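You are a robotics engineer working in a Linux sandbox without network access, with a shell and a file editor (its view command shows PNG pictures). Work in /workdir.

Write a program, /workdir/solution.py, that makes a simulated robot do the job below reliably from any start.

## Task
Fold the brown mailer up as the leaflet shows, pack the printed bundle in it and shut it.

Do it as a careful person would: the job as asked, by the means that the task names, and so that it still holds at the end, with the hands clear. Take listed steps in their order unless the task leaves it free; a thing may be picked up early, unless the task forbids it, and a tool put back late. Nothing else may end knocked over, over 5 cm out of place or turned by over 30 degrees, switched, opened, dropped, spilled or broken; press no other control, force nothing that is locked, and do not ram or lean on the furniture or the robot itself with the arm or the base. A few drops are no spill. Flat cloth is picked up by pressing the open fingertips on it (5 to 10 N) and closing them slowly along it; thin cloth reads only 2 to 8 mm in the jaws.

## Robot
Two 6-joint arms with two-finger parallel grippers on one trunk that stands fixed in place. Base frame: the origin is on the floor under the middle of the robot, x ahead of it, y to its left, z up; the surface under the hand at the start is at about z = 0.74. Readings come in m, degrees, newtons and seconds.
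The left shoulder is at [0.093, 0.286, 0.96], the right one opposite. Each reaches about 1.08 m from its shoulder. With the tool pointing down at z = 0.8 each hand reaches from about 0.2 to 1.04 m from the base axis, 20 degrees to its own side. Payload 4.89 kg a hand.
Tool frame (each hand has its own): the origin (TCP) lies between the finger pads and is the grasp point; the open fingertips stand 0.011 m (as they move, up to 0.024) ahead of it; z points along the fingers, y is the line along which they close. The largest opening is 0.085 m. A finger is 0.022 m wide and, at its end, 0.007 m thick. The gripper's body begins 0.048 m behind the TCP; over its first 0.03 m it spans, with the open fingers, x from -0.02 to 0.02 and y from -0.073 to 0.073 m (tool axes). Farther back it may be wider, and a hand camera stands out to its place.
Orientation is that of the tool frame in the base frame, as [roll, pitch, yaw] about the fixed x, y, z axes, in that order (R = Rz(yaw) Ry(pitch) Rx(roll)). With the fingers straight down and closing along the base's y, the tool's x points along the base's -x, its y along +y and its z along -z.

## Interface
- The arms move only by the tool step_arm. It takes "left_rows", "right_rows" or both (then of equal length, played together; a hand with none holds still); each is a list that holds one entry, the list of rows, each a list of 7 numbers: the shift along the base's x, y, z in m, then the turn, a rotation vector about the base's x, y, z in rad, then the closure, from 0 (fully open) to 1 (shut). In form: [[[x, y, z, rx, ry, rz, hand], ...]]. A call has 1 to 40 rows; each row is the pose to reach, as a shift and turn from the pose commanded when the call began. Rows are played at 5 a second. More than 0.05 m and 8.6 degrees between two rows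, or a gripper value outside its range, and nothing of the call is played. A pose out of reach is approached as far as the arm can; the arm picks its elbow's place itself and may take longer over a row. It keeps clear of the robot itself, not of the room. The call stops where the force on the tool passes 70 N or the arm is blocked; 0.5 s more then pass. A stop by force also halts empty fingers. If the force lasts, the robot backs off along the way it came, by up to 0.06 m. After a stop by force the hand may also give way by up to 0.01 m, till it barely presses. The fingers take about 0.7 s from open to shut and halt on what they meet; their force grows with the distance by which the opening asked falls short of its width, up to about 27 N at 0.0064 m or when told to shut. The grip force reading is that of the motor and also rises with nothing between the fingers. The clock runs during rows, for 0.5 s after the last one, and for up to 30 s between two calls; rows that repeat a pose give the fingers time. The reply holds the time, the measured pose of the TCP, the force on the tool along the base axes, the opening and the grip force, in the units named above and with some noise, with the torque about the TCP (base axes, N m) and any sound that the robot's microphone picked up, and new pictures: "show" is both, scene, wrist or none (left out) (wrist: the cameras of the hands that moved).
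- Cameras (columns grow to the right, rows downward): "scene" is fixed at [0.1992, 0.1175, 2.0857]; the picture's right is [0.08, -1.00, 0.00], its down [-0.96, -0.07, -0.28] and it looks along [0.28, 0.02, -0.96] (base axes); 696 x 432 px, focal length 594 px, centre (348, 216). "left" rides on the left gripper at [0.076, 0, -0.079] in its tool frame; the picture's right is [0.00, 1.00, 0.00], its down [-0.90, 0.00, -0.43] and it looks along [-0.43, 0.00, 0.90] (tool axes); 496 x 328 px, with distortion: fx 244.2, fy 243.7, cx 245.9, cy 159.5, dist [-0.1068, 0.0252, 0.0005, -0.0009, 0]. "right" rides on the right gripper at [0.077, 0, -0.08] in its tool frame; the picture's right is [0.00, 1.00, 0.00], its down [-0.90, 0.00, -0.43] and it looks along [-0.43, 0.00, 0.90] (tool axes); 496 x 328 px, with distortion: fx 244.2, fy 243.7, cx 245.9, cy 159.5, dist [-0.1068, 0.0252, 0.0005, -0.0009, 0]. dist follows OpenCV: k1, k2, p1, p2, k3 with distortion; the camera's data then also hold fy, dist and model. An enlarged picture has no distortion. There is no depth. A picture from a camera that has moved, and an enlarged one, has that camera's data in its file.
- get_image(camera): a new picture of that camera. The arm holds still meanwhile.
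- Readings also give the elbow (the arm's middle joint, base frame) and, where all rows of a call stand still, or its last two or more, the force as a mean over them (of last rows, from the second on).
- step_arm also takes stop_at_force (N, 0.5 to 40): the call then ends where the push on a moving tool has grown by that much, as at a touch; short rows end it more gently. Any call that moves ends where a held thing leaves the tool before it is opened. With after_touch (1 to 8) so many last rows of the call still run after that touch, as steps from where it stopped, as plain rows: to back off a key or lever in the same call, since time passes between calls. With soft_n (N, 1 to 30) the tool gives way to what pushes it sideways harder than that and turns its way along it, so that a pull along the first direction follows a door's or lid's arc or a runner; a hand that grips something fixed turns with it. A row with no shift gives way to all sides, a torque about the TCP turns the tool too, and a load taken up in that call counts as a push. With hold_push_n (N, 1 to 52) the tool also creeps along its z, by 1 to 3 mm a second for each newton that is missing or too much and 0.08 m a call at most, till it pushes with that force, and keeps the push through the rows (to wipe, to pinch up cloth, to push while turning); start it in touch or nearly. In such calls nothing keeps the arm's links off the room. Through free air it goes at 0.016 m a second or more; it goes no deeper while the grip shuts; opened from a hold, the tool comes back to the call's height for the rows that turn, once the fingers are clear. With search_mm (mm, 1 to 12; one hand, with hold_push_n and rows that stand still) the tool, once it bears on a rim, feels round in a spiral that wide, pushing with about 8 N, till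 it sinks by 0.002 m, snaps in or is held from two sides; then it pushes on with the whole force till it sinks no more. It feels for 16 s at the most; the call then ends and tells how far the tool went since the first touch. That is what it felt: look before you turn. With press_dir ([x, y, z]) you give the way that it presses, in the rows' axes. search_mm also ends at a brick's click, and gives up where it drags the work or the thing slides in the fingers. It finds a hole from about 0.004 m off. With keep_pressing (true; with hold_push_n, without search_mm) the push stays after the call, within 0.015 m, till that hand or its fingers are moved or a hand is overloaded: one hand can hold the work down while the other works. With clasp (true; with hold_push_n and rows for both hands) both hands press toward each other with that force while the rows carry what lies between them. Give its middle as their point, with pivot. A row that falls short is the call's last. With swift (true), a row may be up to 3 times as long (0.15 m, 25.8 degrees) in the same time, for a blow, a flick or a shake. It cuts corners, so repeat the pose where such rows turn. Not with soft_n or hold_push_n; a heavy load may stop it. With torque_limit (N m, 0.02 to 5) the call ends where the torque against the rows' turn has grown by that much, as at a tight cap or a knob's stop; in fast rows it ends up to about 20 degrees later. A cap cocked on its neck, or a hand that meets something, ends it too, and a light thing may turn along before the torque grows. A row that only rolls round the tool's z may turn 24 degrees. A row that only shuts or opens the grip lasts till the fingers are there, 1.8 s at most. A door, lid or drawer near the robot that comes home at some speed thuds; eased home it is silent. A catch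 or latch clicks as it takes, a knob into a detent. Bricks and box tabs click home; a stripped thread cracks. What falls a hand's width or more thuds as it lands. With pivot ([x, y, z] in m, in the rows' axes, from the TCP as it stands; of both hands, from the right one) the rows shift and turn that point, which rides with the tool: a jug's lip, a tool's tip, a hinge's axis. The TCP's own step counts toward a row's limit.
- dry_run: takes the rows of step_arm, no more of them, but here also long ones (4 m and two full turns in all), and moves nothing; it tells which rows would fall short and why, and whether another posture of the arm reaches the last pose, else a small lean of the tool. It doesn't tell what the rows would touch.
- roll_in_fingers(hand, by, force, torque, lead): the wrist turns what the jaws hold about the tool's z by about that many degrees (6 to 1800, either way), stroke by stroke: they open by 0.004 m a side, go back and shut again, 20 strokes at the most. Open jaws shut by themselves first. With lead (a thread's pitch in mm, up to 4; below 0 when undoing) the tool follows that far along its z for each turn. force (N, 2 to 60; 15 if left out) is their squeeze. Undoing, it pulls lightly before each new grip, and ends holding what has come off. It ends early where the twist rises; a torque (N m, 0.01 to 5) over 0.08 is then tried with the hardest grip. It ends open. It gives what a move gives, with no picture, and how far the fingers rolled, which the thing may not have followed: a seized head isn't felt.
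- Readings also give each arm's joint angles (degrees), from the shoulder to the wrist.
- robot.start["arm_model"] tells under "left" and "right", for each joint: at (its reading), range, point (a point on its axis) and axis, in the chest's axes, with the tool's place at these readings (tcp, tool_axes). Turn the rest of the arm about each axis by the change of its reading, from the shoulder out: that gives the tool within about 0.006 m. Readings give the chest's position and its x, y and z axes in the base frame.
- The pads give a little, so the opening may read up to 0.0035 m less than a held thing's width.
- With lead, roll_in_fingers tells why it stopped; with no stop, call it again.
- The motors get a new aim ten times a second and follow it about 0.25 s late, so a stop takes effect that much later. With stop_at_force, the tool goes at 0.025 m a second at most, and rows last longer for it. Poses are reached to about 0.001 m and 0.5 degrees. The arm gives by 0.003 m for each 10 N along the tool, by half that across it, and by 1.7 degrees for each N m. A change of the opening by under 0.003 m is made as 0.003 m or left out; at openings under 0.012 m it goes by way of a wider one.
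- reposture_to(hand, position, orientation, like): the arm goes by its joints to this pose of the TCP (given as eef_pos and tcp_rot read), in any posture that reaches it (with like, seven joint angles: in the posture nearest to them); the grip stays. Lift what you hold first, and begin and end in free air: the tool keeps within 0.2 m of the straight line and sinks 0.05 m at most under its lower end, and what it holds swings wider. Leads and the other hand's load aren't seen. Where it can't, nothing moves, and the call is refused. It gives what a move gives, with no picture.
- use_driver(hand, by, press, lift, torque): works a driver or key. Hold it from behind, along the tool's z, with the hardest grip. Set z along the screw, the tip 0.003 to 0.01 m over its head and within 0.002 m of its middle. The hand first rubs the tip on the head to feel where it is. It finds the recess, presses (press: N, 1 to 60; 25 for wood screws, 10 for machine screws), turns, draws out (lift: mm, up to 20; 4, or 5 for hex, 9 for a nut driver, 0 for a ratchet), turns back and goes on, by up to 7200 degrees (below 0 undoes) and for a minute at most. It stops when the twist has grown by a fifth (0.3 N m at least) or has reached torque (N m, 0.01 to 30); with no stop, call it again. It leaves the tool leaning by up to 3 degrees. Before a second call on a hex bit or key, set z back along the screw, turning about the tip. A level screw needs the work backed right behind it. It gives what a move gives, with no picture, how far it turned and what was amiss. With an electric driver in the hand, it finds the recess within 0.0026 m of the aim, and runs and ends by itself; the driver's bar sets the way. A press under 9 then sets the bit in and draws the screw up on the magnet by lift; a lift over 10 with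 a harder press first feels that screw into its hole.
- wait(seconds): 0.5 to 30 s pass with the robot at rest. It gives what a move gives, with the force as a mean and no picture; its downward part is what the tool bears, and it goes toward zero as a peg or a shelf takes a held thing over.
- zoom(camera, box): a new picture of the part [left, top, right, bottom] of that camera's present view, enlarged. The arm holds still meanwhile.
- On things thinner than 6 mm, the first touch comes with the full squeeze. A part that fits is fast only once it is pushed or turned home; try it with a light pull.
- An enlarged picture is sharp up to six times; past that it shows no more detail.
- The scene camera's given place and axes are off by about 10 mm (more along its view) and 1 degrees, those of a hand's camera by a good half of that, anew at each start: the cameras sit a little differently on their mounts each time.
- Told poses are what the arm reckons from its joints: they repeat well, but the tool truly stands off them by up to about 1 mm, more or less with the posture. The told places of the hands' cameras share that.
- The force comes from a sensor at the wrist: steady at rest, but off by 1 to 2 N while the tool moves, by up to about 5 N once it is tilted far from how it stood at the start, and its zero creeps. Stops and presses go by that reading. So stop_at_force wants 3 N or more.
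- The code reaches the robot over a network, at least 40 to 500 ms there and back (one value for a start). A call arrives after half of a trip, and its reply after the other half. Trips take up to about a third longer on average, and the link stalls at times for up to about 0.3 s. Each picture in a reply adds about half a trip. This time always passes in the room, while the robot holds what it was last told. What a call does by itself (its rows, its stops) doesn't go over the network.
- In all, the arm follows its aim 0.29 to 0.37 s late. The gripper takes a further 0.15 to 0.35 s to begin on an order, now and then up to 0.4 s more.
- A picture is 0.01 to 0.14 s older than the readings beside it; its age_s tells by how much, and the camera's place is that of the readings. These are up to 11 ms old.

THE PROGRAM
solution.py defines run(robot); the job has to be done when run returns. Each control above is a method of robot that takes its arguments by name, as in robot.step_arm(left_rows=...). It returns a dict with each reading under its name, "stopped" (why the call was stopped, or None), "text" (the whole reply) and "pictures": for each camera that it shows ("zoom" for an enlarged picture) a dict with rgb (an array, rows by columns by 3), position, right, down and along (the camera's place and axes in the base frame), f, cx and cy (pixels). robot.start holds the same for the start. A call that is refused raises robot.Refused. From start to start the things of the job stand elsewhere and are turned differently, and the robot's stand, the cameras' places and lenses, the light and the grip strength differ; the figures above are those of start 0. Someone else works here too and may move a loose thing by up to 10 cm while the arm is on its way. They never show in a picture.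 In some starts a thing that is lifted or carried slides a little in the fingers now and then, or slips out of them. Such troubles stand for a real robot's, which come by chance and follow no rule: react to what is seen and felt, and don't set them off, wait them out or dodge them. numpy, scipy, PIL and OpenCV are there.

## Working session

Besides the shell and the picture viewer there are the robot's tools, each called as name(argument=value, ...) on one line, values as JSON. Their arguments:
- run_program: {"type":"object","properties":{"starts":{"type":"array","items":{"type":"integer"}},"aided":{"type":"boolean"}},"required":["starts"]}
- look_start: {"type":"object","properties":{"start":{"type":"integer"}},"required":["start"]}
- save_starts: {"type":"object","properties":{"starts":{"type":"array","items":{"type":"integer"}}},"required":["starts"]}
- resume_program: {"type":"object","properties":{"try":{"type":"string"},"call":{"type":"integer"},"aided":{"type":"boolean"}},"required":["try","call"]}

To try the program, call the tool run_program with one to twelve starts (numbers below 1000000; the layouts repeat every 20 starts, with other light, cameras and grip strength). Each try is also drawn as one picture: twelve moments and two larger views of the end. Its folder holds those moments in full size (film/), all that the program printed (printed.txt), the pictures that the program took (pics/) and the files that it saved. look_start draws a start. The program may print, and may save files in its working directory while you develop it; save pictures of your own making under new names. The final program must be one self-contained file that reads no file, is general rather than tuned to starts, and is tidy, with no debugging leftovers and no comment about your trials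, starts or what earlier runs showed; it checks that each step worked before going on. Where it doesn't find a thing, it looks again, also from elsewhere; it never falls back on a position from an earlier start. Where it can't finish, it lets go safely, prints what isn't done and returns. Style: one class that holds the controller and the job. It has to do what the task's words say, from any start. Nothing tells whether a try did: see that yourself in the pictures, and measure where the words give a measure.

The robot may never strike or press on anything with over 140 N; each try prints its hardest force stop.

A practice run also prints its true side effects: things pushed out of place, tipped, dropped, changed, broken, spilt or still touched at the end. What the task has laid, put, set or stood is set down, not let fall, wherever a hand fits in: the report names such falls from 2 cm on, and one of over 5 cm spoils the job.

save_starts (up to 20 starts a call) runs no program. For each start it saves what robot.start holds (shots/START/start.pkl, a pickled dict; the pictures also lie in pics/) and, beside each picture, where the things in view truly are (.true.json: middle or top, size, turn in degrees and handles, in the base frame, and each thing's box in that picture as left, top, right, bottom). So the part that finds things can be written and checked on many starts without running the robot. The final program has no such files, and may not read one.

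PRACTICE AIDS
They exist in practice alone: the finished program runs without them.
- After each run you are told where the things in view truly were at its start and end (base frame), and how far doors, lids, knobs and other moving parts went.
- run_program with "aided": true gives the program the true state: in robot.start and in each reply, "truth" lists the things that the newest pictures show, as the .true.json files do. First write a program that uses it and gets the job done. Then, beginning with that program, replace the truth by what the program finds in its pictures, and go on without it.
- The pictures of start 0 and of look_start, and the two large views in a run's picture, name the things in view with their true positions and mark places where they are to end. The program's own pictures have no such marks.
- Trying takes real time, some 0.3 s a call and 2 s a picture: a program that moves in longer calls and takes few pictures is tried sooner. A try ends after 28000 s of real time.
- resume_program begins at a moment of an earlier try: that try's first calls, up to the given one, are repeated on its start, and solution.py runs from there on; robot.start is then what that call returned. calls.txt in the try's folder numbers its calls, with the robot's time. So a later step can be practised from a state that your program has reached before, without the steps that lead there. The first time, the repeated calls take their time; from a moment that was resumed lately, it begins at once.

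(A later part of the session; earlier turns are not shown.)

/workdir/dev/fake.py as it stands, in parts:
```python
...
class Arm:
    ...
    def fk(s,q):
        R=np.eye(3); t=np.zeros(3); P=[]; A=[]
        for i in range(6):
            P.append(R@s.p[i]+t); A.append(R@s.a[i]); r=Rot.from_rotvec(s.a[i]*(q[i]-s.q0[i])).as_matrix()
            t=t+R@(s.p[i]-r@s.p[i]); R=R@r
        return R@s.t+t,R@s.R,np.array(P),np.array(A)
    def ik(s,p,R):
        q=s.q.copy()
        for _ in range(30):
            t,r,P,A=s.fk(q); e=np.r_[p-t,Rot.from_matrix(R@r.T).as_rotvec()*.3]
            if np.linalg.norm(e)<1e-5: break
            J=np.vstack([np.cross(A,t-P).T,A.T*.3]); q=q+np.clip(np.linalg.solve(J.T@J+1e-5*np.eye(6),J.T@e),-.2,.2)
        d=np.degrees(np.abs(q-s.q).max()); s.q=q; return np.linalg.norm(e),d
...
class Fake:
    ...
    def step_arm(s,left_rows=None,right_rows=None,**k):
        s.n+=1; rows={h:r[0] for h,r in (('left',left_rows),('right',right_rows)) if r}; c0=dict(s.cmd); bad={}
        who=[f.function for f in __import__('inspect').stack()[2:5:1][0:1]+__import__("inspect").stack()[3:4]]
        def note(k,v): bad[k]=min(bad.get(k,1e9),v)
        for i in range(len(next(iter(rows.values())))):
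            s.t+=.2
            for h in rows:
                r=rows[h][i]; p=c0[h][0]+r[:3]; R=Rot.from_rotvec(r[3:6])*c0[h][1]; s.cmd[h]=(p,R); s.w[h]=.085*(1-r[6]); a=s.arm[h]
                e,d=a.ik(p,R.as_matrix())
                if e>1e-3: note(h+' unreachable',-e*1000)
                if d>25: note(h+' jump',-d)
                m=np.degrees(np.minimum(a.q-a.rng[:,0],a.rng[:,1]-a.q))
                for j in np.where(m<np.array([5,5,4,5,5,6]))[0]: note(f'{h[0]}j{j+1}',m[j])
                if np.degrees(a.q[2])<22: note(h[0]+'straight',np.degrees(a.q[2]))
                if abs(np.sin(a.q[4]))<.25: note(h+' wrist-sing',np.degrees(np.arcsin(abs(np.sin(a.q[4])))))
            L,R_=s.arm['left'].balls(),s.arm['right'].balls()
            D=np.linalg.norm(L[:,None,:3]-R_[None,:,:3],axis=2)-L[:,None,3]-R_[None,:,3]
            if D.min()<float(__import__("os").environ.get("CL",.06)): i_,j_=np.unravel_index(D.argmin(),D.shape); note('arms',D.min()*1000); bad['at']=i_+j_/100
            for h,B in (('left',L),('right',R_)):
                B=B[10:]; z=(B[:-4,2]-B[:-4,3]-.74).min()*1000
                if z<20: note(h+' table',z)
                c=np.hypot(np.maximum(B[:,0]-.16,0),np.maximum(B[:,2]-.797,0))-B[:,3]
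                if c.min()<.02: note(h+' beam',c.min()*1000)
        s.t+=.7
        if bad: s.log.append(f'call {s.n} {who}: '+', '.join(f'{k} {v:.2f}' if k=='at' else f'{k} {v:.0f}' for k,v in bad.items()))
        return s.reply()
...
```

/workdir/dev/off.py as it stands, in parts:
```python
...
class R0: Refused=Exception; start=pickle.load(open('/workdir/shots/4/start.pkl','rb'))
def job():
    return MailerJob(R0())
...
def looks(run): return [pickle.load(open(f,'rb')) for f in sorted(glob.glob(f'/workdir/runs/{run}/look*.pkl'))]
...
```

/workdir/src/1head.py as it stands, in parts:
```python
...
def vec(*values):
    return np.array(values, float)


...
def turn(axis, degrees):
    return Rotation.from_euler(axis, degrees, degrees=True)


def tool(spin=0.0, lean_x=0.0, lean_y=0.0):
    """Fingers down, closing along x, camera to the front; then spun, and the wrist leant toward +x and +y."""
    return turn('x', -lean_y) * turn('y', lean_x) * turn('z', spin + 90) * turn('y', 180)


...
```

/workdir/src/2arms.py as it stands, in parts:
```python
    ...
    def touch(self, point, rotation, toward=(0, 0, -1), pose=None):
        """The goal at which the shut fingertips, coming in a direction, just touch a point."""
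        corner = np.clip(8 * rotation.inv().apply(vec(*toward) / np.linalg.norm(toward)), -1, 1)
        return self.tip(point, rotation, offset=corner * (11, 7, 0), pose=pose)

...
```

run_program(starts=[1,5,10,14], aided=true)

```text
start 1: the program ran to its end; ended at 199 s after 106 calls; force stops 0; side effects: none; picture: runs/063_start1/film.png
truly, at the start (base frame, m): brown mailer middle [0.385, 0.17, 0.741], turned -106.0 degrees; printed bundle middle [0.39, -0.163, 0.766], turned 17.0 degrees; brown mailer inside top [0.389, 0.169, 0.743], turned -106.0 degrees; brown mailer right lid wing middle [0.497, -0.003, 0.741], turned to 0.0 degrees (shut 90.0, open 0.0); bundle board middle [0.39, -0.163, 0.743], turned -73.0 degrees; brown mailer right back ear middle [0.419, 0.008, 0.741], turned to 0.0 degrees (shut 90.0, open 0.0); brown mailer right inner wall middle [0.327, -0.035, 0.741], turned to 0.0 degrees (shut 90.0, open 0.0); brown mailer left inner wall middle [0.444, 0.375, 0.741], turned to 0.0 degrees (shut 90.0, open 0.0); brown mailer tuck flap middle [0.604, 0.107, 0.741], turned to -0.0 degrees (shut 90.0, open 0.0); brown mailer right wall top middle [0.335, -0.007, 0.741], turned to 0.0 degrees (shut 90.0, open 0.0); brown mailer left back ear middle [0.499, 0.29, 0.741], turned to 0.0 degrees (shut 90.0, open 0.0); brown mailer right outer wall middle [0.343, 0.022, 0.741], turned to -0.0 degrees (shut 90.0, open 0.0); brown mailer left wall top middle [0.436, 0.347, 0.741], turned to 0.0 degrees (shut 90.0, open 0.0); brown mailer left lid wing middle [0.572, 0.257, 0.741], turned to 0.0 degrees (shut 90.0, open 0.0); brown mailer lid middle [0.534, 0.128, 0.741], turned to -0.0 degrees (shut 90.0, open 0.0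); brown mailer left outer wall middle [0.428, 0.318, 0.741], turned to -0.0 degrees (shut 90.0, open 0.0)
truly, at the end (base frame, m): brown mailer middle [0.467, 0.337, 0.758], turned -94.0 degrees; brown mailer inside top [0.471, 0.337, 0.758], turned -94.0 degrees; brown mailer right front ear middle [0.411, 0.194, 0.8], turned to -11.6 degrees (shut 90.0, open 0.0); brown mailer left front ear middle [0.43, 0.485, 0.8], turned to -11.6 degrees (shut 90.0, open 0.0); brown mailer right outer wall middle [0.457, 0.183, 0.758], turned to 0.3 degrees (shut 90.0, open 0.0); brown mailer left outer wall middle [0.477, 0.491, 0.759], turned to 0.6 degrees (shut 90.0, open 0.0); brown mailer right wall top middle [0.456, 0.153, 0.759], turned to 0.1 degrees (shut 90.0, open 0.0); brown mailer left wall top middle [0.479, 0.52, 0.759], turned to 0.1 degrees (shut 90.0, open 0.0); brown mailer right inner wall middle [0.454, 0.124, 0.759], turned to -0.0 degrees (shut 90.0, open 0.0); brown mailer left inner wall middle [0.481, 0.549, 0.759], turned to -0.0 degrees (shut 90.0, open 0.0); brown mailer left back ear middle [0.55, 0.478, 0.742], turned to 0.1 degrees (shut 90.0, open 0.0); brown mailer right back ear middle [0.532, 0.186, 0.742], turned to 0.1 degrees (shut 90.0, open 0.0); brown mailer front wall middle [0.425, 0.34, 0.8], turned to 86.3 degrees (shut 90.0, open 0.0); brown mailer left lid wing middle [0.628, 0.462, 0.742], turned to 0.2 degrees (shut 90.0, open 0.0); brown mailer right lid wing middle [0.611, 0.193, 0.742], turned to 0.0 degrees (shut 90.0, open 0.0); brown mailer back wall middle [0.542, 0.332, 0.742], turned to 18.6 degrees (shut 90.0, open 0.0)
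truly, parts that move: brown mailer right lid wing turns from 90 (shut) to 0 (open) degrees: 0 at the start, 0 to 0 on the way, 0 at the end; brown mailer right back ear turns from 90 (shut) to 0 (open) degrees: 0 at the start, 0 to 0.1 on the way, 0.1 at the end; brown mailer right inner wall turns from 90 (shut) to 0 (open) degrees: 0 at the start, 0 to 0 on the way, -0 at the end; brown mailer left inner wall turns from 90 (shut) to 0 (open) degrees: 0 at the start, 0 to 0 on the way, -0 at the end; brown mailer tuck flap turns from 90 (shut) to 0 (open) degrees: -0 at the start, -0 to -0 on the way, 0 at the end; brown mailer right wall top turns from 90 (shut) to 0 (open) degrees: 0 at the start, 0 to 0.1 on the way, 0.1 at the end; brown mailer left back ear turns from 90 (shut) to 0 (open) degrees: 0 at the start, 0 to 0.1 on the way, 0.1 at the end; brown mailer right outer wall turns from 90 (shut) to 0 (open) degrees: -0 at the start, -0 to 3 on the way, 0.3 at the end
survey err [ 0.3 -0.4 -0.1] z 740.0 [-3.1  0.9 -6.7 -0.3 -0.2  0.5] [ 3.  -3.4 -6.8 -0.9 -0.3 -0.1]
== find the blank and the bundle @15 t=17
 @25  moved 21 -> [458.1 336.5 -93.5]
== make room for the long walls @25 t=41
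 FW to 156+10s
 @48 FW 87/87 
== fold the front wall up @49 t=93
 @68 BW 19/20 
   *[69] the right forearm leant on something, up to 66 N
   *[69] hardest press of base, trunk or arm so far: 66 N
   *[70] the right forearm leant on something, up to 81 N
   *[70] hardest press of base, trunk or arm so far: 80 N
   *[70] stopped in row 2 (right hand): the arm was blocked (forearm on something outside)
Interrupted: an arm was stopped (stopped in row 2 (right hand): the arm was blocked (forearm on something outside); the commanded pose is now the measured one)
   *[71] the right forearm leant on something, up to 33 N
   *[71] hardest press of base, trunk or arm so far: 80 N
   *[72] the right forearm leant on something, up to 32 N
   *[72] hardest press of base, trunk or arm so far: 80 N
   *[73] the right forearm leant on something, up to 28 N
   *[73] hardest press of base, trunk or arm so far: 80 N
   *[74] the right forearm leant on something, up to 28 N
   *[74] hardest press of base, trunk or arm so far: 80 N
   *[75] hardest press of base, trunk or arm so far: 80 N
   *[78] hardest press of base, trunk or arm so far: 80 N
   *[79] hardest press of base, trunk or arm so far: 80 N
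Interrupted: the mailer is not to be seen where it was
   *[82] hardest press of base, trunk or arm so far: 80 N
   *[83] hardest press of base, trunk or arm so far: 80 N
   *[84] hardest press of base, trunk or arm so far: 80 N
   *[85] hardest press of base, trunk or arm so far: 80 N
   *[86] hardest press of base, trunk or arm so far: 80 N
   *[89] hardest press of base, trunk or arm so far: 80 N
   *[90] hardest press of base, trunk or arm so far: 80 N
Interrupted: the mailer is not to be seen where it was
   *[93] hardest press of base, trunk or arm so far: 80 N
   *[94] hardest press of base, trunk or arm so far: 80 N
   *[95] hardest press of base, trunk or arm so far: 80 N
   *[96] hardest press of base, trunk or arm so far: 80 N
   *[97] hardest press of base, trunk or arm so far: 80 N
   *[100] hardest press of base, trunk or arm so far: 80 N
   *[101] hardest press of base, trunk or arm so far: 80 N
Interrupted: the mailer is not to be seen where it was
FAIL 103 fold the back wall up

start 5: the program ran to its end; ended at 778 s after 335 calls; force stops 0; side effects: none; picture: runs/063_start5/film.png
truly, at the start (base frame, m): brown mailer middle [0.424, 0.274, 0.741], turned -88.0 degrees; printed bundle middle [0.389, -0.105, 0.766], turned -52.0 degrees; brown mailer inside top [0.428, 0.274, 0.743], turned -88.0 degrees; brown mailer right inner wall middle [0.431, 0.061, 0.741], turned to 0.0 degrees (shut 90.0, open 0.0); brown mailer left back ear middle [0.496, 0.423, 0.741], turned to 0.0 degrees (shut 90.0, open 0.0); brown mailer right wall top middle [0.43, 0.09, 0.741], turned to 0.0 degrees (shut 90.0, open 0.0); brown mailer left lid wing middle [0.575, 0.414, 0.741], turned to 0.0 degrees (shut 90.0, open 0.0); brown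 mailer right outer wall middle [0.429, 0.12, 0.741], turned to -0.0 degrees (shut 90.0, open 0.0); brown mailer right back ear middle [0.505, 0.13, 0.741], turned to 0.0 degrees (shut 90.0, open 0.0); brown mailer left inner wall middle [0.418, 0.487, 0.741], turned to 0.0 degrees (shut 90.0, open 0.0); brown mailer left wall top middle [0.419, 0.458, 0.741], turned to 0.0 degrees (shut 90.0, open 0.0); brown mailer left outer wall middle [0.42, 0.428, 0.741], turned to -0.0 degrees (shut 90.0, open 0.0); brown mailer right front ear middle [0.352, 0.126, 0.741], turned to -0.0 degrees (shut 90.0, open 0.0); brown mailer right lid wing middle [0.584, 0.144, 0.741], turned to 0.0 degrees (shut 90.0, open 0.0); mailer leaflet middle [0.773, 0.34, 0.873], turned -86.0 degrees; bundle board middle [0.389, -0.105, 0.743], turned -142.0 degrees
truly, at the end (base frame, m): brown mailer left wall top middle [0.48, 0.421, 0.794], turned to 94.7 degrees (shut 90.0, open 0.0); brown mailer right wall top middle [0.478, 0.173, 0.794], turned to 93.9 degrees (shut 90.0, open 0.0); brown mailer left lid wing middle [0.48, 0.414, 0.774], turned to 88.7 degrees (shut 90.0, open 0.0); brown mailer left outer wall middle [0.48, 0.425, 0.768], turned to 89.5 degrees (shut 90.0, open 0.0); brown mailer right lid wing middle [0.478, 0.181, 0.774], turned to 88.7 degrees (shut 90.0, open 0.0); brown mailer right outer wall middle [0.478, 0.17, 0.768], turned to 89.5 degrees (shut 90.0, open 0.0); brown mailer left inner wall middle [0.48, 0.418, 0.768], turned to 84.5 degrees (shut 90.0, open 0.0); brown mailer right inner wall middle [0.478, 0.177, 0.768], turned to 85.3 degrees (shut 90.0, open 0.0); brown mailer lid middle [0.479, 0.297, 0.793], turned to 89.9 degrees (shut 90.0, open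 0.0); brown mailer tuck flap middle [0.43, 0.297, 0.769], turned to 89.7 degrees (shut 90.0, open 0.0); brown mailer back wall middle [0.53, 0.297, 0.768], turned to 91.4 degrees (shut 90.0, open 0.0); brown mailer front wall middle [0.427, 0.297, 0.768], turned to 89.0 degrees (shut 90.0, open 0.0); bundle board middle [0.389, -0.105, 0.743], turned -142.0 degrees; mailer leaflet middle [0.773, 0.34, 0.873], turned -86.0 degrees
truly, parts that move: brown mailer right inner wall turns from 90 (shut) to 0 (open) degrees: 0 at the start, 0 to 109.5 on the way, 85.3 at the end; brown mailer left back ear turns from 90 (shut) to 0 (open) degrees: 0 at the start, -36 to 148 on the way, 89.5 at the end; brown mailer right wall top turns from 90 (shut) to 0 (open) degrees: 0 at the start, 0 to 99.4 on the way, 93.9 at the end; brown mailer left lid wing turns from 90 (shut) to 0 (open) degrees: 0 at the start, 0 to 147 on the way, 88.7 at the end; brown mailer right outer wall turns from 90 (shut) to 0 (open) degrees: -0 at the start, -0 to 90.5 on the way, 89.5 at the end; brown mailer right back ear turns from 90 (shut) to 0 (open) degrees: 0 at the start, -36 to 147.7 on the way, 89.4 at the end; brown mailer left inner wall turns from 90 (shut) to 0 (open) degrees: 0 at the start, -18.8 to 110.4 on the way, 84.5 at the end; brown mailer left wall top turns from 90 (shut) to 0 (open) degrees: 0 at the start, -13.4 to 98.5 on the way, 94.7 at the end
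survey err [ 0.8 -0.8 -0.2] z 740.0 [ 2.2  3.  -3.5  0.8 -0.7  0.3] [ 0.3 -0.1  8.2  0.5  0.2  0.6]
== find the blank and the bundle @15 t=20
== make room for the long walls @25 t=42
 FW to 156+10s
 @47 FW 86/85 
== fold the front wall up @48 t=98
 @68 BW 17/19 
 @74 BW 15/19 
 BW to 152+15s
 @82 BW 88/90 
== fold the back wall up @83 t=201
== make room for the side walls @93 t=218
 @96 RFE -9/-8 RBE -17/-18 
 @100 RFE -9/-8 RBE -19/-18 
 RBE to 160+10s
 @108 RBE 95/88!! 
 RFE to 160+10s
 @116 RFE 97/90!! 
== fold the right ears in @117 t=292
 @120 LFE -8/-8 LBE -18/-18 
 @126 LFE -8/-8 LBE -19/-18 
 LBE to 160+10s
 @134 LBE 91/88 
 LFE to 160+10s
 @142 LFE 94/91 
== fold the left ears in @143 t=367
 @154 FW 80/81 BW 87/86 
 @162 FW 84/86 BW 91/90 
 @176 LWT 2/-2 
   *[187] heard: click
== lock the left side wall @191 t=474
 @194 pose err [-0.5  2.2 -0.7] 
   *[225] heard: click
== lock the right side wall @229 t=556
 @237 bundle [401.7 -77.8  38.7] err [0.2 1.  0.5 0. ] 0.25 
 @240 bundle [401.9 -78.5  38.2] err [0.4 0.3 0.  0. ] 0.42 
 @250 bundle [ -1.  -29.5   0.2] err [-0.3  0.9  0.  -0.5] 0.45 
 @259 bundle [ 1.4 -4.7 -0.4] err [ 1.8 -0.2 -0.5  0. ] 0.30 
== pack the bundle @259 t=607
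 LLW to 146+3s
 @274 LLW 88/84 
== fold the left lid wing @276 t=646
 @279 pose err [-1.1  2.5 -0.3] 
 RLW to 146+3s
 @291 RLW 83/84 
== fold the right lid wing @293 t=683
 @296 pose err [-0.8  2.3 -0.5] 
 TF to 150+3s
 @308 TF 27/25 
 @315 TF 83/83 
== fold the tuck flap @317 t=738
  [318 z203 -0N L-1 TF82]  [321 z171 -1N L-1 TF82]  [322 z121 4N L49 TF84]  [323 z121 4N L49 TF84]  [324 z120 2N L50 TF104]  [325 z112 2N L56 TF108]  [326 z104 2N L61 TF107]  [327 z94 3N L67 TF104]  [328 z94 2N L67 TF104]  [329 z83 2N L74 TF101]  [330 z71 2N L81 TF97]  [331 z57 4N L90 TF90]  [332 z56 11N L90 TF90]  [333 z199 -1N L90] @335 L 86/90  moved 9 -> [478.4 297.  -90.5]
== shut the lid @335 t=777

start 10: the program ran to its end; ended at 716 s after 364 calls; force stops 0; side effects: none; picture: runs/063_start10/film.png
truly, at the start (base frame, m): brown mailer middle [0.398, 0.033, 0.741], turned -107.0 degrees; printed bundle middle [0.458, -0.286, 0.766], turned -139.0 degrees; brown mailer inside top [0.401, 0.032, 0.743], turned -107.0 degrees; mailer leaflet middle [0.836, 0.121, 0.873], turned -107.0 degrees; bundle board middle [0.458, -0.286, 0.743], turned 131.0 degrees; brown mailer right lid wing middle [0.506, -0.142, 0.741], turned to 0.0 degrees (shut 90.0, open 0.0); brown mailer right back ear middle [0.427, -0.129, 0.741], turned to 0.0 degrees (shut 90.0, open 0.0); brown mailer left lid wing middle [0.586, 0.116, 0.741], turned to 0.0 degrees (shut 90.0, open 0.0); brown mailer right inner wall middle [0.335, -0.17, 0.741], turned to 0.0 degrees (shut 90.0, open 0.0); brown mailer left back ear middle [0.514, 0.15, 0.741], turned to 0.0 degrees (shut 90.0, open 0.0); brown mailer right wall top middle [0.343, -0.142, 0.741], turned to 0.0 degrees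 (shut 90.0, open 0.0); brown mailer right outer wall middle [0.352, -0.114, 0.741], turned to -0.0 degrees (shut 90.0, open 0.0); brown mailer left inner wall middle [0.461, 0.237, 0.741], turned to 0.0 degrees (shut 90.0, open 0.0); brown mailer lid middle [0.545, -0.012, 0.741], turned to -0.0 degrees (shut 90.0, open 0.0); brown mailer tuck flap middle [0.615, -0.034, 0.741], turned to -0.0 degrees (shut 90.0, open 0.0); brown mailer left wall top middle [0.452, 0.209, 0.741], turned to 0.0 degrees (shut 90.0, open 0.0)
truly, at the end (base frame, m): brown mailer middle [0.5, 0.196, 0.741], turned -88.0 degrees; printed bundle middle [0.493, 0.195, 0.763], turned -89.0 degrees; brown mailer left lid wing middle [0.501, 0.314, 0.826], turned to 83.7 degrees (shut 90.0, open 0.0); brown mailer right lid wing middle [0.511, 0.079, 0.826], turned to 86.0 degrees (shut 90.0, open 0.0); brown mailer left wall top middle [0.495, 0.32, 0.794], turned to 94.7 degrees (shut 90.0, open 0.0); brown mailer right wall top middle [0.505, 0.072, 0.794], turned to 93.9 degrees (shut 90.0, open 0.0); brown mailer left outer wall middle [0.495, 0.323, 0.768], turned to 89.5 degrees (shut 90.0, open 0.0); brown mailer right outer wall middle [0.505, 0.068, 0.768], turned to 89.5 degrees (shut 90.0, open 0.0); brown mailer left inner wall middle [0.495, 0.316, 0.768], turned to 84.5 degrees (shut 90.0, open 0.0); brown mailer tuck flap middle [0.474, 0.195, 0.867], turned to 81.8 degrees (shut 90.0, open 0.0); brown mailer lid middle [0.522, 0.197, 0.836], turned to 33.5 degrees (shut 90.0, open 0.0); brown mailer back wall middle [0.551, 0.198, 0.768], turned to 90.8 degrees (shut 90.0, open 0.0); brown mailer front wall middle [0.448, 0.194, 0.768], turned to 89.5 degrees (shut 90.0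, open 0.0); bundle board middle [0.458, -0.286, 0.743], turned 131.0 degrees; mailer leaflet middle [0.836, 0.121, 0.873], turned -107.0 degrees
truly, parts that move: brown mailer right lid wing turns from 90 (shut) to 0 (open) degrees: 0 at the start, 0 to 146.4 on the way, 86 at the end; brown mailer right back ear turns from 90 (shut) to 0 (open) degrees: 0 at the start, -32 to 147.4 on the way, 89.4 at the end; brown mailer left lid wing turns from 90 (shut) to 0 (open) degrees: 0 at the start, 0 to 143.5 on the way, 83.7 at the end; brown mailer right inner wall turns from 90 (shut) to 0 (open) degrees: 0 at the start, -0.2 to 110.4 on the way, 85.3 at the end; brown mailer left back ear turns from 90 (shut) to 0 (open) degrees: 0 at the start, -32 to 147.7 on the way, 89.4 at the end; brown mailer right wall top turns from 90 (shut) to 0 (open) degrees: 0 at the start, 0 to 99.2 on the way, 93.9 at the end; brown mailer right outer wall turns from 90 (shut) to 0 (open) degrees: -0 at the start, -0 to 90.5 on the way, 89.5 at the end; brown mailer left inner wall turns from 90 (shut) to 0 (open) degrees: 0 at the start, -17.8 to 109.4 on the way, 84.5 at the end
survey err [-0.4 -0.1 -0.4] z 740.0 [-4.3  1.  -5.1  0.2 -0.5  0.6] [ 1.4 -5.   1.9 -0.   0.3 -0.2]
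== find the blank and the bundle @15 t=16
 @25  moved 23 -> [458.5 176.5 -94.7]
== make room for the long walls @35 t=51
 FW to 156+10s
 @58 FW 87/86 
== fold the front wall up @59 t=101
 @78 BW 19/20 
 @84 BW 18/20 
 BW to 152+15s
 @92 BW 88/89 
== fold the back wall up @93 t=192
== make room for the side walls @93 t=192
 @96 RFE -9/-9 RBE -16/-16 
 @101 RFE -9/-9 RBE -16/-16 
 RBE to 160+10s
 @109 RBE 88/88 
 RFE to 160+10s
 @117 RFE 96/94 
== fold the right ears in @118 t=256
 @121 LFE -10/-9 LBE -17/-16 
 @127 LFE -9/-9 LBE -17/-16 
 LBE to 160+10s
 @135 LBE 89/87 
 LFE to 160+10s
 @143 LFE 98/92!! 
== fold the left ears in @144 t=321
 @155 FW 79/81 BW 86/85 
 @163 FW 84/86 BW 91/89 
 @177 LOW 34/35 
   *[189] heard: click
== lock the left side wall @193 t=414
   *[229] heard: click
== lock the right side wall @233 t=485
 @241 bundle [479.4 -17.8 -48.8] err [-0.5 -1.7  0.   0. ] 0.32 
 @244 bundle [480.6 -17.3 -48.8] err [ 0.7 -1.2  0.   0. ] 0.69 
 @254 bundle [  0.7 -28.6   0.2] err [ 0.8  0.2  0.  -0.3] 0.46 
 @263 bundle [-1.4 -2.6 -0.3] err [ 0.  -0.  -0.5  0. ] 0.37 
== pack the bundle @263 t=525
 LLW to 146+3s
 @279 LLW 92/81!! 
== fold the left lid wing @281 t=557
 RLW to 146+3s
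 @295 RLW 80/80 
 RLW to 153+3s
 @302 RLW 86/86 
== fold the right lid wing @304 t=601
 TF to 150+3s
 @319 TF 26/24 
 @326 TF 81/82 
== fold the tuck flap @328 t=646
  [329 z204 1N L-1 TF82]  [332 z171 1N L-1 TF82]  [333 z121 6N L49 TF82]  [334 z121 6N L49 TF82]  [335 z120 3N L50 TF104]  [336 z111 4N L56 TF105]  [337 z104 4N L60 TF103]  [338 z101 21N L62 TF99]Interrupted: the lid is stuck
 @345  moved 11 -> [487.  195.8 -88.4]
  [347 z205 1N L36 TF82]  [350 z172 1N L36 TF82]  [351 z121 4N L50 TF82]  [352 z121 4N L50 TF82]  [353 z120 2N L50 TF106]  [354 z112 3N L55 TF104]  [355 z104 2N L55 TF105]  [356 z95 3N L47 TF100]  [357 z95 3N L47 TF100]  [358 z83 3N L51 TF102]  [359 z71 2N L42 TF99]  [360 z58 3N L49 TF103]  [361 z56 8N L48 TF104]  [362 z200 1N TF82] @364  moved 12 -> [499.4 196.6 -87.7]
== shut the lid @364 t=716

start 14: the program ran to its end; ended at 996 s after 443 calls; force stops 0; side effects: none; picture: runs/063_start14/film.png
truly, at the start (base frame, m): brown mailer middle [0.453, 0.221, 0.741], turned -98.0 degrees; printed bundle middle [0.514, -0.095, 0.766], turned 67.0 degrees; brown mailer inside top [0.457, 0.22, 0.743], turned -98.0 degrees; bundle board middle [0.514, -0.095, 0.743], turned -23.0 degrees; brown mailer right inner wall middle [0.422, 0.01, 0.741], turned to 0.0 degrees (shut 90.0, open 0.0); brown mailer right lid wing middle [0.587, 0.065, 0.741], turned to 0.0 degrees (shut 90.0, open 0.0); brown mailer right back ear middle [0.507, 0.065, 0.741], turned to 0.0 degrees (shut 90.0, open 0.0); brown mailer right wall top middle [0.426, 0.039, 0.741], turned to 0.0 degrees (shut 90.0, open 0.0); brown mailer right outer wall middle [0.431, 0.068, 0.741], turned to -0.0 degrees (shut 90.0, open 0.0); brown mailer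 left lid wing middle [0.626, 0.332, 0.741], turned to 0.0 degrees (shut 90.0, open 0.0); brown mailer left back ear middle [0.55, 0.354, 0.741], turned to 0.0 degrees (shut 90.0, open 0.0); mailer leaflet middle [0.816, 0.249, 0.873], turned -93.0 degrees; brown mailer left inner wall middle [0.484, 0.431, 0.741], turned to 0.0 degrees (shut 90.0, open 0.0); brown mailer left wall top middle [0.48, 0.403, 0.741], turned to 0.0 degrees (shut 90.0, open 0.0); brown mailer left outer wall middle [0.475, 0.373, 0.741], turned to -0.0 degrees (shut 90.0, open 0.0); brown mailer right front ear middle [0.356, 0.087, 0.741], turned to -0.0 degrees (shut 90.0, open 0.0)
truly, at the end (base frame, m): brown mailer left wall top middle [0.482, 0.476, 0.794], turned to 94.7 degrees (shut 90.0, open 0.0); brown mailer right wall top middle [0.486, 0.227, 0.794], turned to 94.2 degrees (shut 90.0, open 0.0); brown mailer left lid wing middle [0.482, 0.468, 0.774], turned to 88.7 degrees (shut 90.0, open 0.0); brown mailer left outer wall middle [0.482, 0.479, 0.768], turned to 89.5 degrees (shut 90.0, open 0.0); brown mailer right lid wing middle [0.485, 0.235, 0.774], turned to 88.7 degrees (shut 90.0, open 0.0); brown mailer right outer wall middle [0.486, 0.224, 0.768], turned to 89.5 degrees (shut 90.0, open 0.0); brown mailer left inner wall middle [0.482, 0.472, 0.768], turned to 84.5 degrees (shut 90.0, open 0.0); brown mailer right inner wall middle [0.486, 0.231, 0.768], turned to 85.1 degrees (shut 90.0, open 0.0); brown mailer lid middle [0.484, 0.351, 0.793], turned to 89.9 degrees (shut 90.0, open 0.0); brown mailer back wall middle [0.535, 0.352, 0.768], turned to 91.4 degrees (shut 90.0, open 0.0); brown mailer tuck flap middle [0.435, 0.351, 0.769], turned to 89.7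 degrees (shut 90.0, open 0.0); brown mailer front wall middle [0.432, 0.351, 0.768], turned to 89.0 degrees (shut 90.0, open 0.0); bundle board middle [0.514, -0.095, 0.743], turned -23.0 degrees; mailer leaflet middle [0.816, 0.249, 0.873], turned -93.0 degrees
truly, parts that move: brown mailer right inner wall turns from 90 (shut) to 0 (open) degrees: 0 at the start, 0 to 110.3 on the way, 85.1 at the end; brown mailer right lid wing turns from 90 (shut) to 0 (open) degrees: 0 at the start, 0 to 144.8 on the way, 88.7 at the end; brown mailer right back ear turns from 90 (shut) to 0 (open) degrees: 0 at the start, -29.8 to 148.8 on the way, 89.5 at the end; brown mailer right wall top turns from 90 (shut) to 0 (open) degrees: 0 at the start, 0 to 99.3 on the way, 94.2 at the end; brown mailer right outer wall turns from 90 (shut) to 0 (open) degrees: -0 at the start, -0 to 90.5 on the way, 89.5 at the end; brown mailer left lid wing turns from 90 (shut) to 0 (open) degrees: 0 at the start, 0 to 148.3 on the way, 88.7 at the end; brown mailer left back ear turns from 90 (shut) to 0 (open) degrees: 0 at the start, -29.8 to 162.6 on the way, 89.5 at the end; brown mailer left inner wall turns from 90 (shut) to 0 (open) degrees: 0 at the start, -16.6 to 110.3 on the way, 84.5 at the end

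 @25  moved 8 -> [456.2 292.1 -91.3]
== make room for the long walls @25 t=40
 FW to 156+10s
 @48 FW 86/86 
== fold the front wall up @49 t=93
 @68 BW 19/19 
   *[71] the right forearm leant on something, up to 7 N
   *[72] the right forearm leant on something, up to 7 N
 @74 BW 17/19 
 BW to 152+15s
   *[75] the right forearm leant on something, up to 5 N
 @82 BW 87/88 
== fold the back wall up @83 t=192
== make room for the side walls @93 t=208
 @96 RFE -11/-10 RBE -14/-14 
 @100 RFE -11/-10 RBE -15/-14 
 RBE to 160+10s
 @108 RBE 91/89 
 RFE to 160+10s
 @116 RFE 97/92!! 
== fold the right ears in @117 t=277
 @120 LFE -10/-10 LBE -16/-14 
 @126 LFE -9/-10 LBE -15/-14 
 LBE to 160+10s
 @134 LBE 85/89 
 LBE to 169+10s
 @142 LBE 16/98!! 
 LBE to 169+10s
 @150 LBE 14/98!! 
 LBE to 169+10s
 @158 LBE 21/98!! 
Interrupted: the left back ear stays at 21 degrees
 @163 LFE -1/-10!! LBE 97/98 
 @167 LFE -10/-10 LBE 98/98 
 @173 LFE -9/-10 LBE 22/98!! 
 LBE to 160+10s
 @181 LBE 22/98!! 
 LBE to 160+10s
 @189 LBE 22/98!! 
 LBE to 160+10s
 @197 LBE 22/98!! 
 LBE to 160+10s
 @205 LBE 22/98!! 
Interrupted: the left back ear stays at 22 degrees
 @210 LFE -7/-10 LBE 97/98 
 @214 LFE -10/-10 LBE 98/98 
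 @220 LFE -9/-10 LBE 96/98 
 LFE to 160+10s
 @228 LFE 95/92 
== fold the left ears in @229 t=573
 @240 FW 80/81 BW 80/80 
 @248 FW 85/86 BW 90/89 
 @262 LOW 33/34 
   *[274] heard: click
== lock the left side wall @278 t=675
   *[313] heard: click
== lock the right side wall @317 t=755
 @325 bundle [444.9  37.3 -22.8] err [ 0.9 -1.2  0.5  0. ] 0.38 
 @328 bundle [444.4  37.3 -23.3] err [ 0.4 -1.2  0.   0. ] 0.66 
 @338 bundle [ -0.2 -29.2  -0.3] err [-0.9 -0.8 -1.  -0.2] 0.37 
 @347 bundle [ 2.8 -2.6 -0.8] err [ 2.1 -1.3 -0.5  0. ] 0.29 
 @360 bundle [-0.  -1.9  0.2] err [ 1.4 -0.5  0.5  0. ] 0.29 
== pack the bundle @360 t=822
 LLW to 146+3s
 @376 LLW 79/81 
 LLW to 155+3s
 @383 LLW 91/87 
== fold the left lid wing @385 t=874
 RLW to 146+3s
 @399 RLW 82/83 
== fold the right lid wing @401 t=906
 TF to 150+3s
 @416 TF 25/25 
 @423 TF 83/83 
== fold the tuck flap @425 t=957
  [426 z204 -0N L-1 TF82]  [429 z171 0N L-1 TF82]  [430 z121 4N L49 TF84]  [431 z121 4N L49 TF83]  [432 z120 3N L50 TF106]  [433 z112 3N L55 TF111]  [434 z105 4N L60 TF111]  [435 z95 4N L66 TF106]  [436 z95 3N L67 TF104]  [437 z83 3N L74 TF102]  [438 z71 3N L81 TF97]  [439 z57 5N L89 TF90]  [440 z56 11N L90 TF90]  [441 z199 -0N L90] @443 L 85/90!!  moved 8 -> [482.5 351.3 -89.4]
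== shut the lid @443 t=995
```

```bash
cd /workdir && ls runs/063_start1/film runs/063_start1/pics | tr '\n' ' ' | cut -c1-900; python3 - <<'E'
import cv2,glob,numpy as np
a=cv2.imread('runs/063_start1/film.png'); b=cv2.imread('runs/063_start14/film.png')
print(a.shape)
cv2.imwrite('dev/a.png',np.vstack([a[:600],b[:200]]))
E
```

```text
runs/063_start1/film: 00_0s.png 01_11s.png 02_36s.png 03_49s.png 04_60s.png 05_89s.png 06_101s.png 07_121s.png 08_139s.png 09_159s.png 10_190s.png 11_199s.png  runs/063_start1/pics: 000_left.json 000_left.png 000_right.json 000_right.png 000_scene.json 000_scene.png 003_left.json 003_left.png 004_right.json 004_right.png 006_left.json 006_left.png 007_right.json 007_right.png 010_left.json 010_left.png 011_right.json 011_right.png 013_left.json 013_left.png 014_right.json 014_right.png 017_left.json 017_left.png 018_right.json 018_right.png 021_left.json 021_left.png 022_right.json 022_right.png 029_left.json 029_left.png 030_right.json 030_right.png 033_left.json 033_left.png 034_right.json 034_right.png 039_left.json 039_left.png 040_right.json 040_right.png 059_left.json 059_left.png 060_right.json 060_right.png 064_left.json 064_left.png 065_right.json 065_right.png 069_left.json 069
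(1000, 1280, 3)
```

View /workdir/dev/a.png

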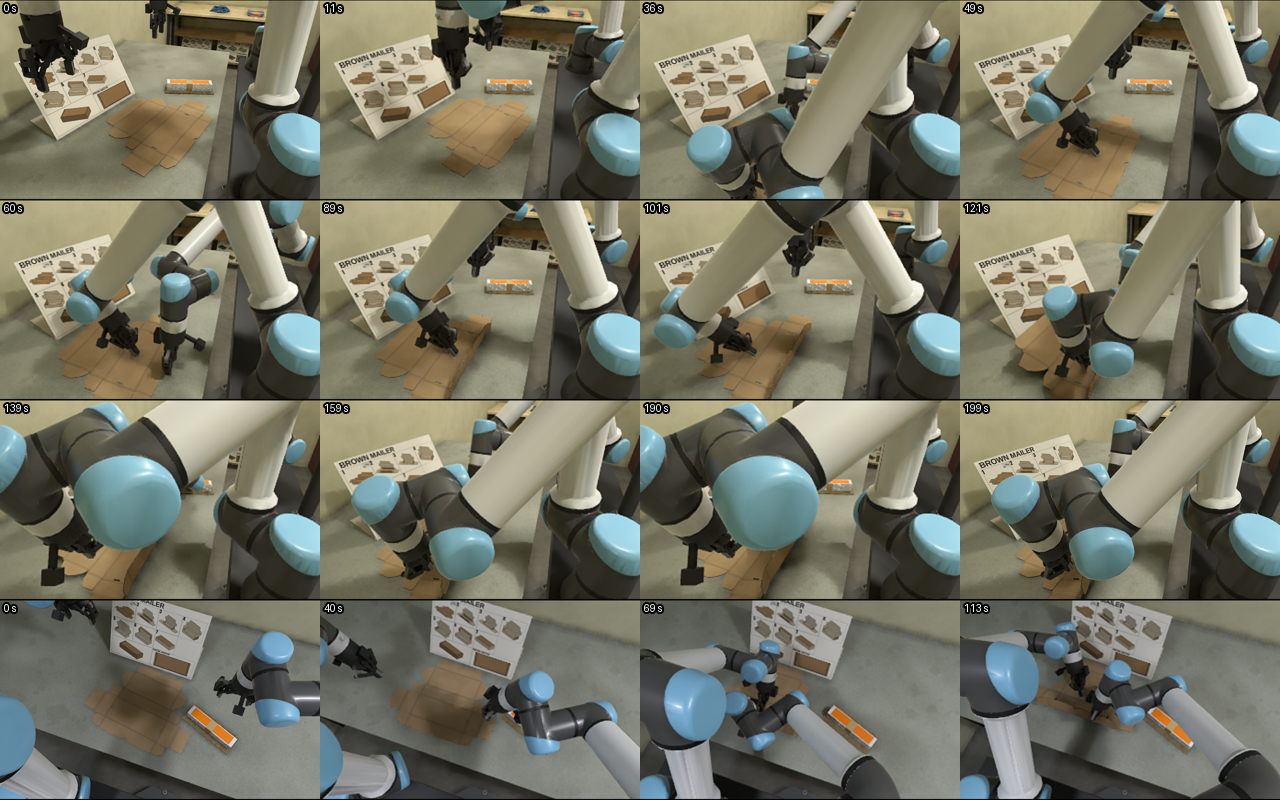

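```bash
cd /workdir && sed -i 's/if z<20: note(h+. table.,z)/if z<float(__import__("os").environ.get("ZT",20)): note(h+" table",z)/' dev/fake.py && sed -i 's/B=B\[10:\]; z=(B\[:-4,2\]-B\[:-4,3\]-.74).min()\*1000/B=B[10:]; z=(B[:14,2]-B[:14,3]-.74).min()*1000/' dev/fake.py && cd dev && CL=0 ZT=110 python3 dry.py 458,336 456,292 470,180 2>&1 | tail -40
```

```text
== (458, 336) 227 592
   fold the front wall up press:left table 84; push_front_wall:left table 84; pry:left table 84; fold:left table 84;
   fold the back wall up press:left table 83; back_wall:left table 83; press:right table 48; back_wall:right table 48; push_back_wall:right table 48; fold:right table 48; release:right table 79;
   fold the right ears in press:left table 103; push_ear:left table 103; fold:left table 103;
   fold the left ears in press:right table 103; push_ear:right table 103; fold:right table 103;
   lock the left side wall press:right table 103; straighten_walls:right table 103; raise_side:right table 103; pry:right table 103; raise_side:left table 70; side_wall:right table 103; roll_side:right table 104; seat_tab:right table 104; look_at_side:right table 104;
   lock the right side wall press:left table 103; raise_side:left table 103; pry:left table 103; raise_side:right table 69; side_wall:left table 103; roll_side:left table 104; seat_tab:left table 104; look_at_side:left table 104;
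== (456, 292) 227 592
   fold the front wall up press:left table 84; push_front_wall:left table 84; pry:left table 84; fold:left table 84;
   fold the back wall up press:left table 83; back_wall:left table 83; press:right table 51; back_wall:right table 51; push_back_wall:right table 51; fold:right table 51; release:right table 82;
   fold the right ears in press:left table 103; push_ear:left table 103; fold:left table 103;
   fold the left ears in press:right table 103; push_ear:right table 103; fold:right table 103;
   lock the left side wall press:right table 103; straighten_walls:right table 103; raise_side:right table 103; pry:right table 103; raise_side:left table 70; side_wall:right table 103; roll_side:right table 104; seat_tab:right table 104; look_at_side:right table 104;
   lock the right side wall press:left table 103; raise_side:left table 103; pry:left table 103; raise_side:right table 69; side_wall:left table 103; roll_side:left table 104; seat_tab:left table 104; look_at_side:left table 104;
== (470, 180) 227 591
   fold the front wall up press:left table 84; push_front_wall:left table 84; pry:left table 84; fold:left table 84;
   fold the back wall up press:left table 83; back_wall:left table 83; press:right table 51; back_wall:right table 51; push_back_wall:right table 51; fold:right table 51; release:right table 82;
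   fold the right ears in press:left table 103; push_ear:left table 103; fold:left table 103;
   fold the left ears in press:right table 103; push_ear:right table 103; fold:right table 103;
   lock the left side wall press:right table 103; straighten_walls:right table 103; raise_side:right table 103; pry:right table 103; raise_side:left table 70; side_wall:right table 103; roll_side:right table 104; seat_tab:right table 104; look_at_side:right table 104;
   lock the right side wall press:left table 103; raise_side:left table 103; pry:left table 103; raise_side:right table 69; side_wall:left table 103; roll_side:left table 104; seat_tab:left table 104; look_at_side:left table 104;
```

```bash
cd /workdir && cat > dev/t.py <<'E'
import sys; sys.path.insert(0,'/workdir/dev')
from off import *
import fake
for run in ('063_start1','063_start14','063_start5','063_start10','054_start0','054_start19'):
    L=[l for l in looks(run) if 'back wall' in l.get('ranges',{})][0]; s=job(); s.known=dict(L['after']); s.side=-1
    b=L['truth']['printed bundle']; c=vec(*b['centre'])*1000; R=turn('z',b['yaw']); out=[]
    for pt,lean in (((-150,-10,3),-55),((-168,-10,3),-45)):
        p,r,_=s.touch(pt,tool(90,lean)); f=fake.Fake(int(run.split('start')[1])); a=f.arm['right']; p0,R0=f.cmd['right']; rv=(r*R0.inv()).as_rotvec()
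        for t in np.linspace(0,1,30): a.ik(p0+(p/1000-p0)*t,(Rotation.from_rotvec(rv*t)*R0).as_matrix())
        _,_,P,A=a.fk(a.q); e=P[2]+A[2]*((P[3]-P[2])@A[2])
        pts=np.array([P[3]+A[3]*u for u in np.linspace(-.06,.06,7)])*1000
        q=R.inv().apply(pts-c); d=np.linalg.norm(np.maximum(np.abs(q)-(111,22,20),0),axis=1)
        out.append(f"lean {lean} w1 {P[3]*1000-(0,0,740)} dist {d.round()}")
    print(run,*out,sep='\n    ')
E
python3 dev/t.py
```

```text
063_start1
    lean -55 w1 [ 435.  -171.    99.8] dist [56. 54. 54. 54. 57. 65. 78.]
    lean -45 w1 [ 431.3 -162.7  146.7] dist [103. 101. 101. 101. 101. 105. 111.]
063_start14
    lean -55 w1 [ 427.4 -219.6  107.3] dist [83. 74. 70. 72. 79. 88. 97.]
    lean -45 w1 [ 425.  -210.1  153.4] dist [124. 117. 113. 112. 115. 120. 126.]
063_start5
    lean -55 w1 [ 397.1 -234.8  109.9] dist [ 76.  78.  80.  82.  86.  94. 105.]
    lean -45 w1 [ 395.1 -225.   155.7] dist [116. 117. 118. 119. 121. 125. 132.]
063_start10
    lean -55 w1 [ 397.7 -315.2  123.9] dist [93. 84. 79. 78. 78. 78. 79.]
    lean -45 w1 [ 399.1 -304.4  166.8] dist [134. 127. 123. 121. 121. 121. 121.]
054_start0
    lean -55 w1 [ 407.4 -283.7  113.4] dist [132. 123. 117. 114. 114. 117. 124.]
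    lean -45 w1 [ 407.  -273.4  158.5] dist [163. 155. 148. 144. 142. 144. 148.]
054_start19
    lean -55 w1 [ 331.6 -315.4  117.9] dist [110. 112. 117. 124. 131. 138. 148.]
    lean -45 w1 [ 332.7 -305.   161.8] dist [142. 141. 144. 149. 153. 159. 166.]
```

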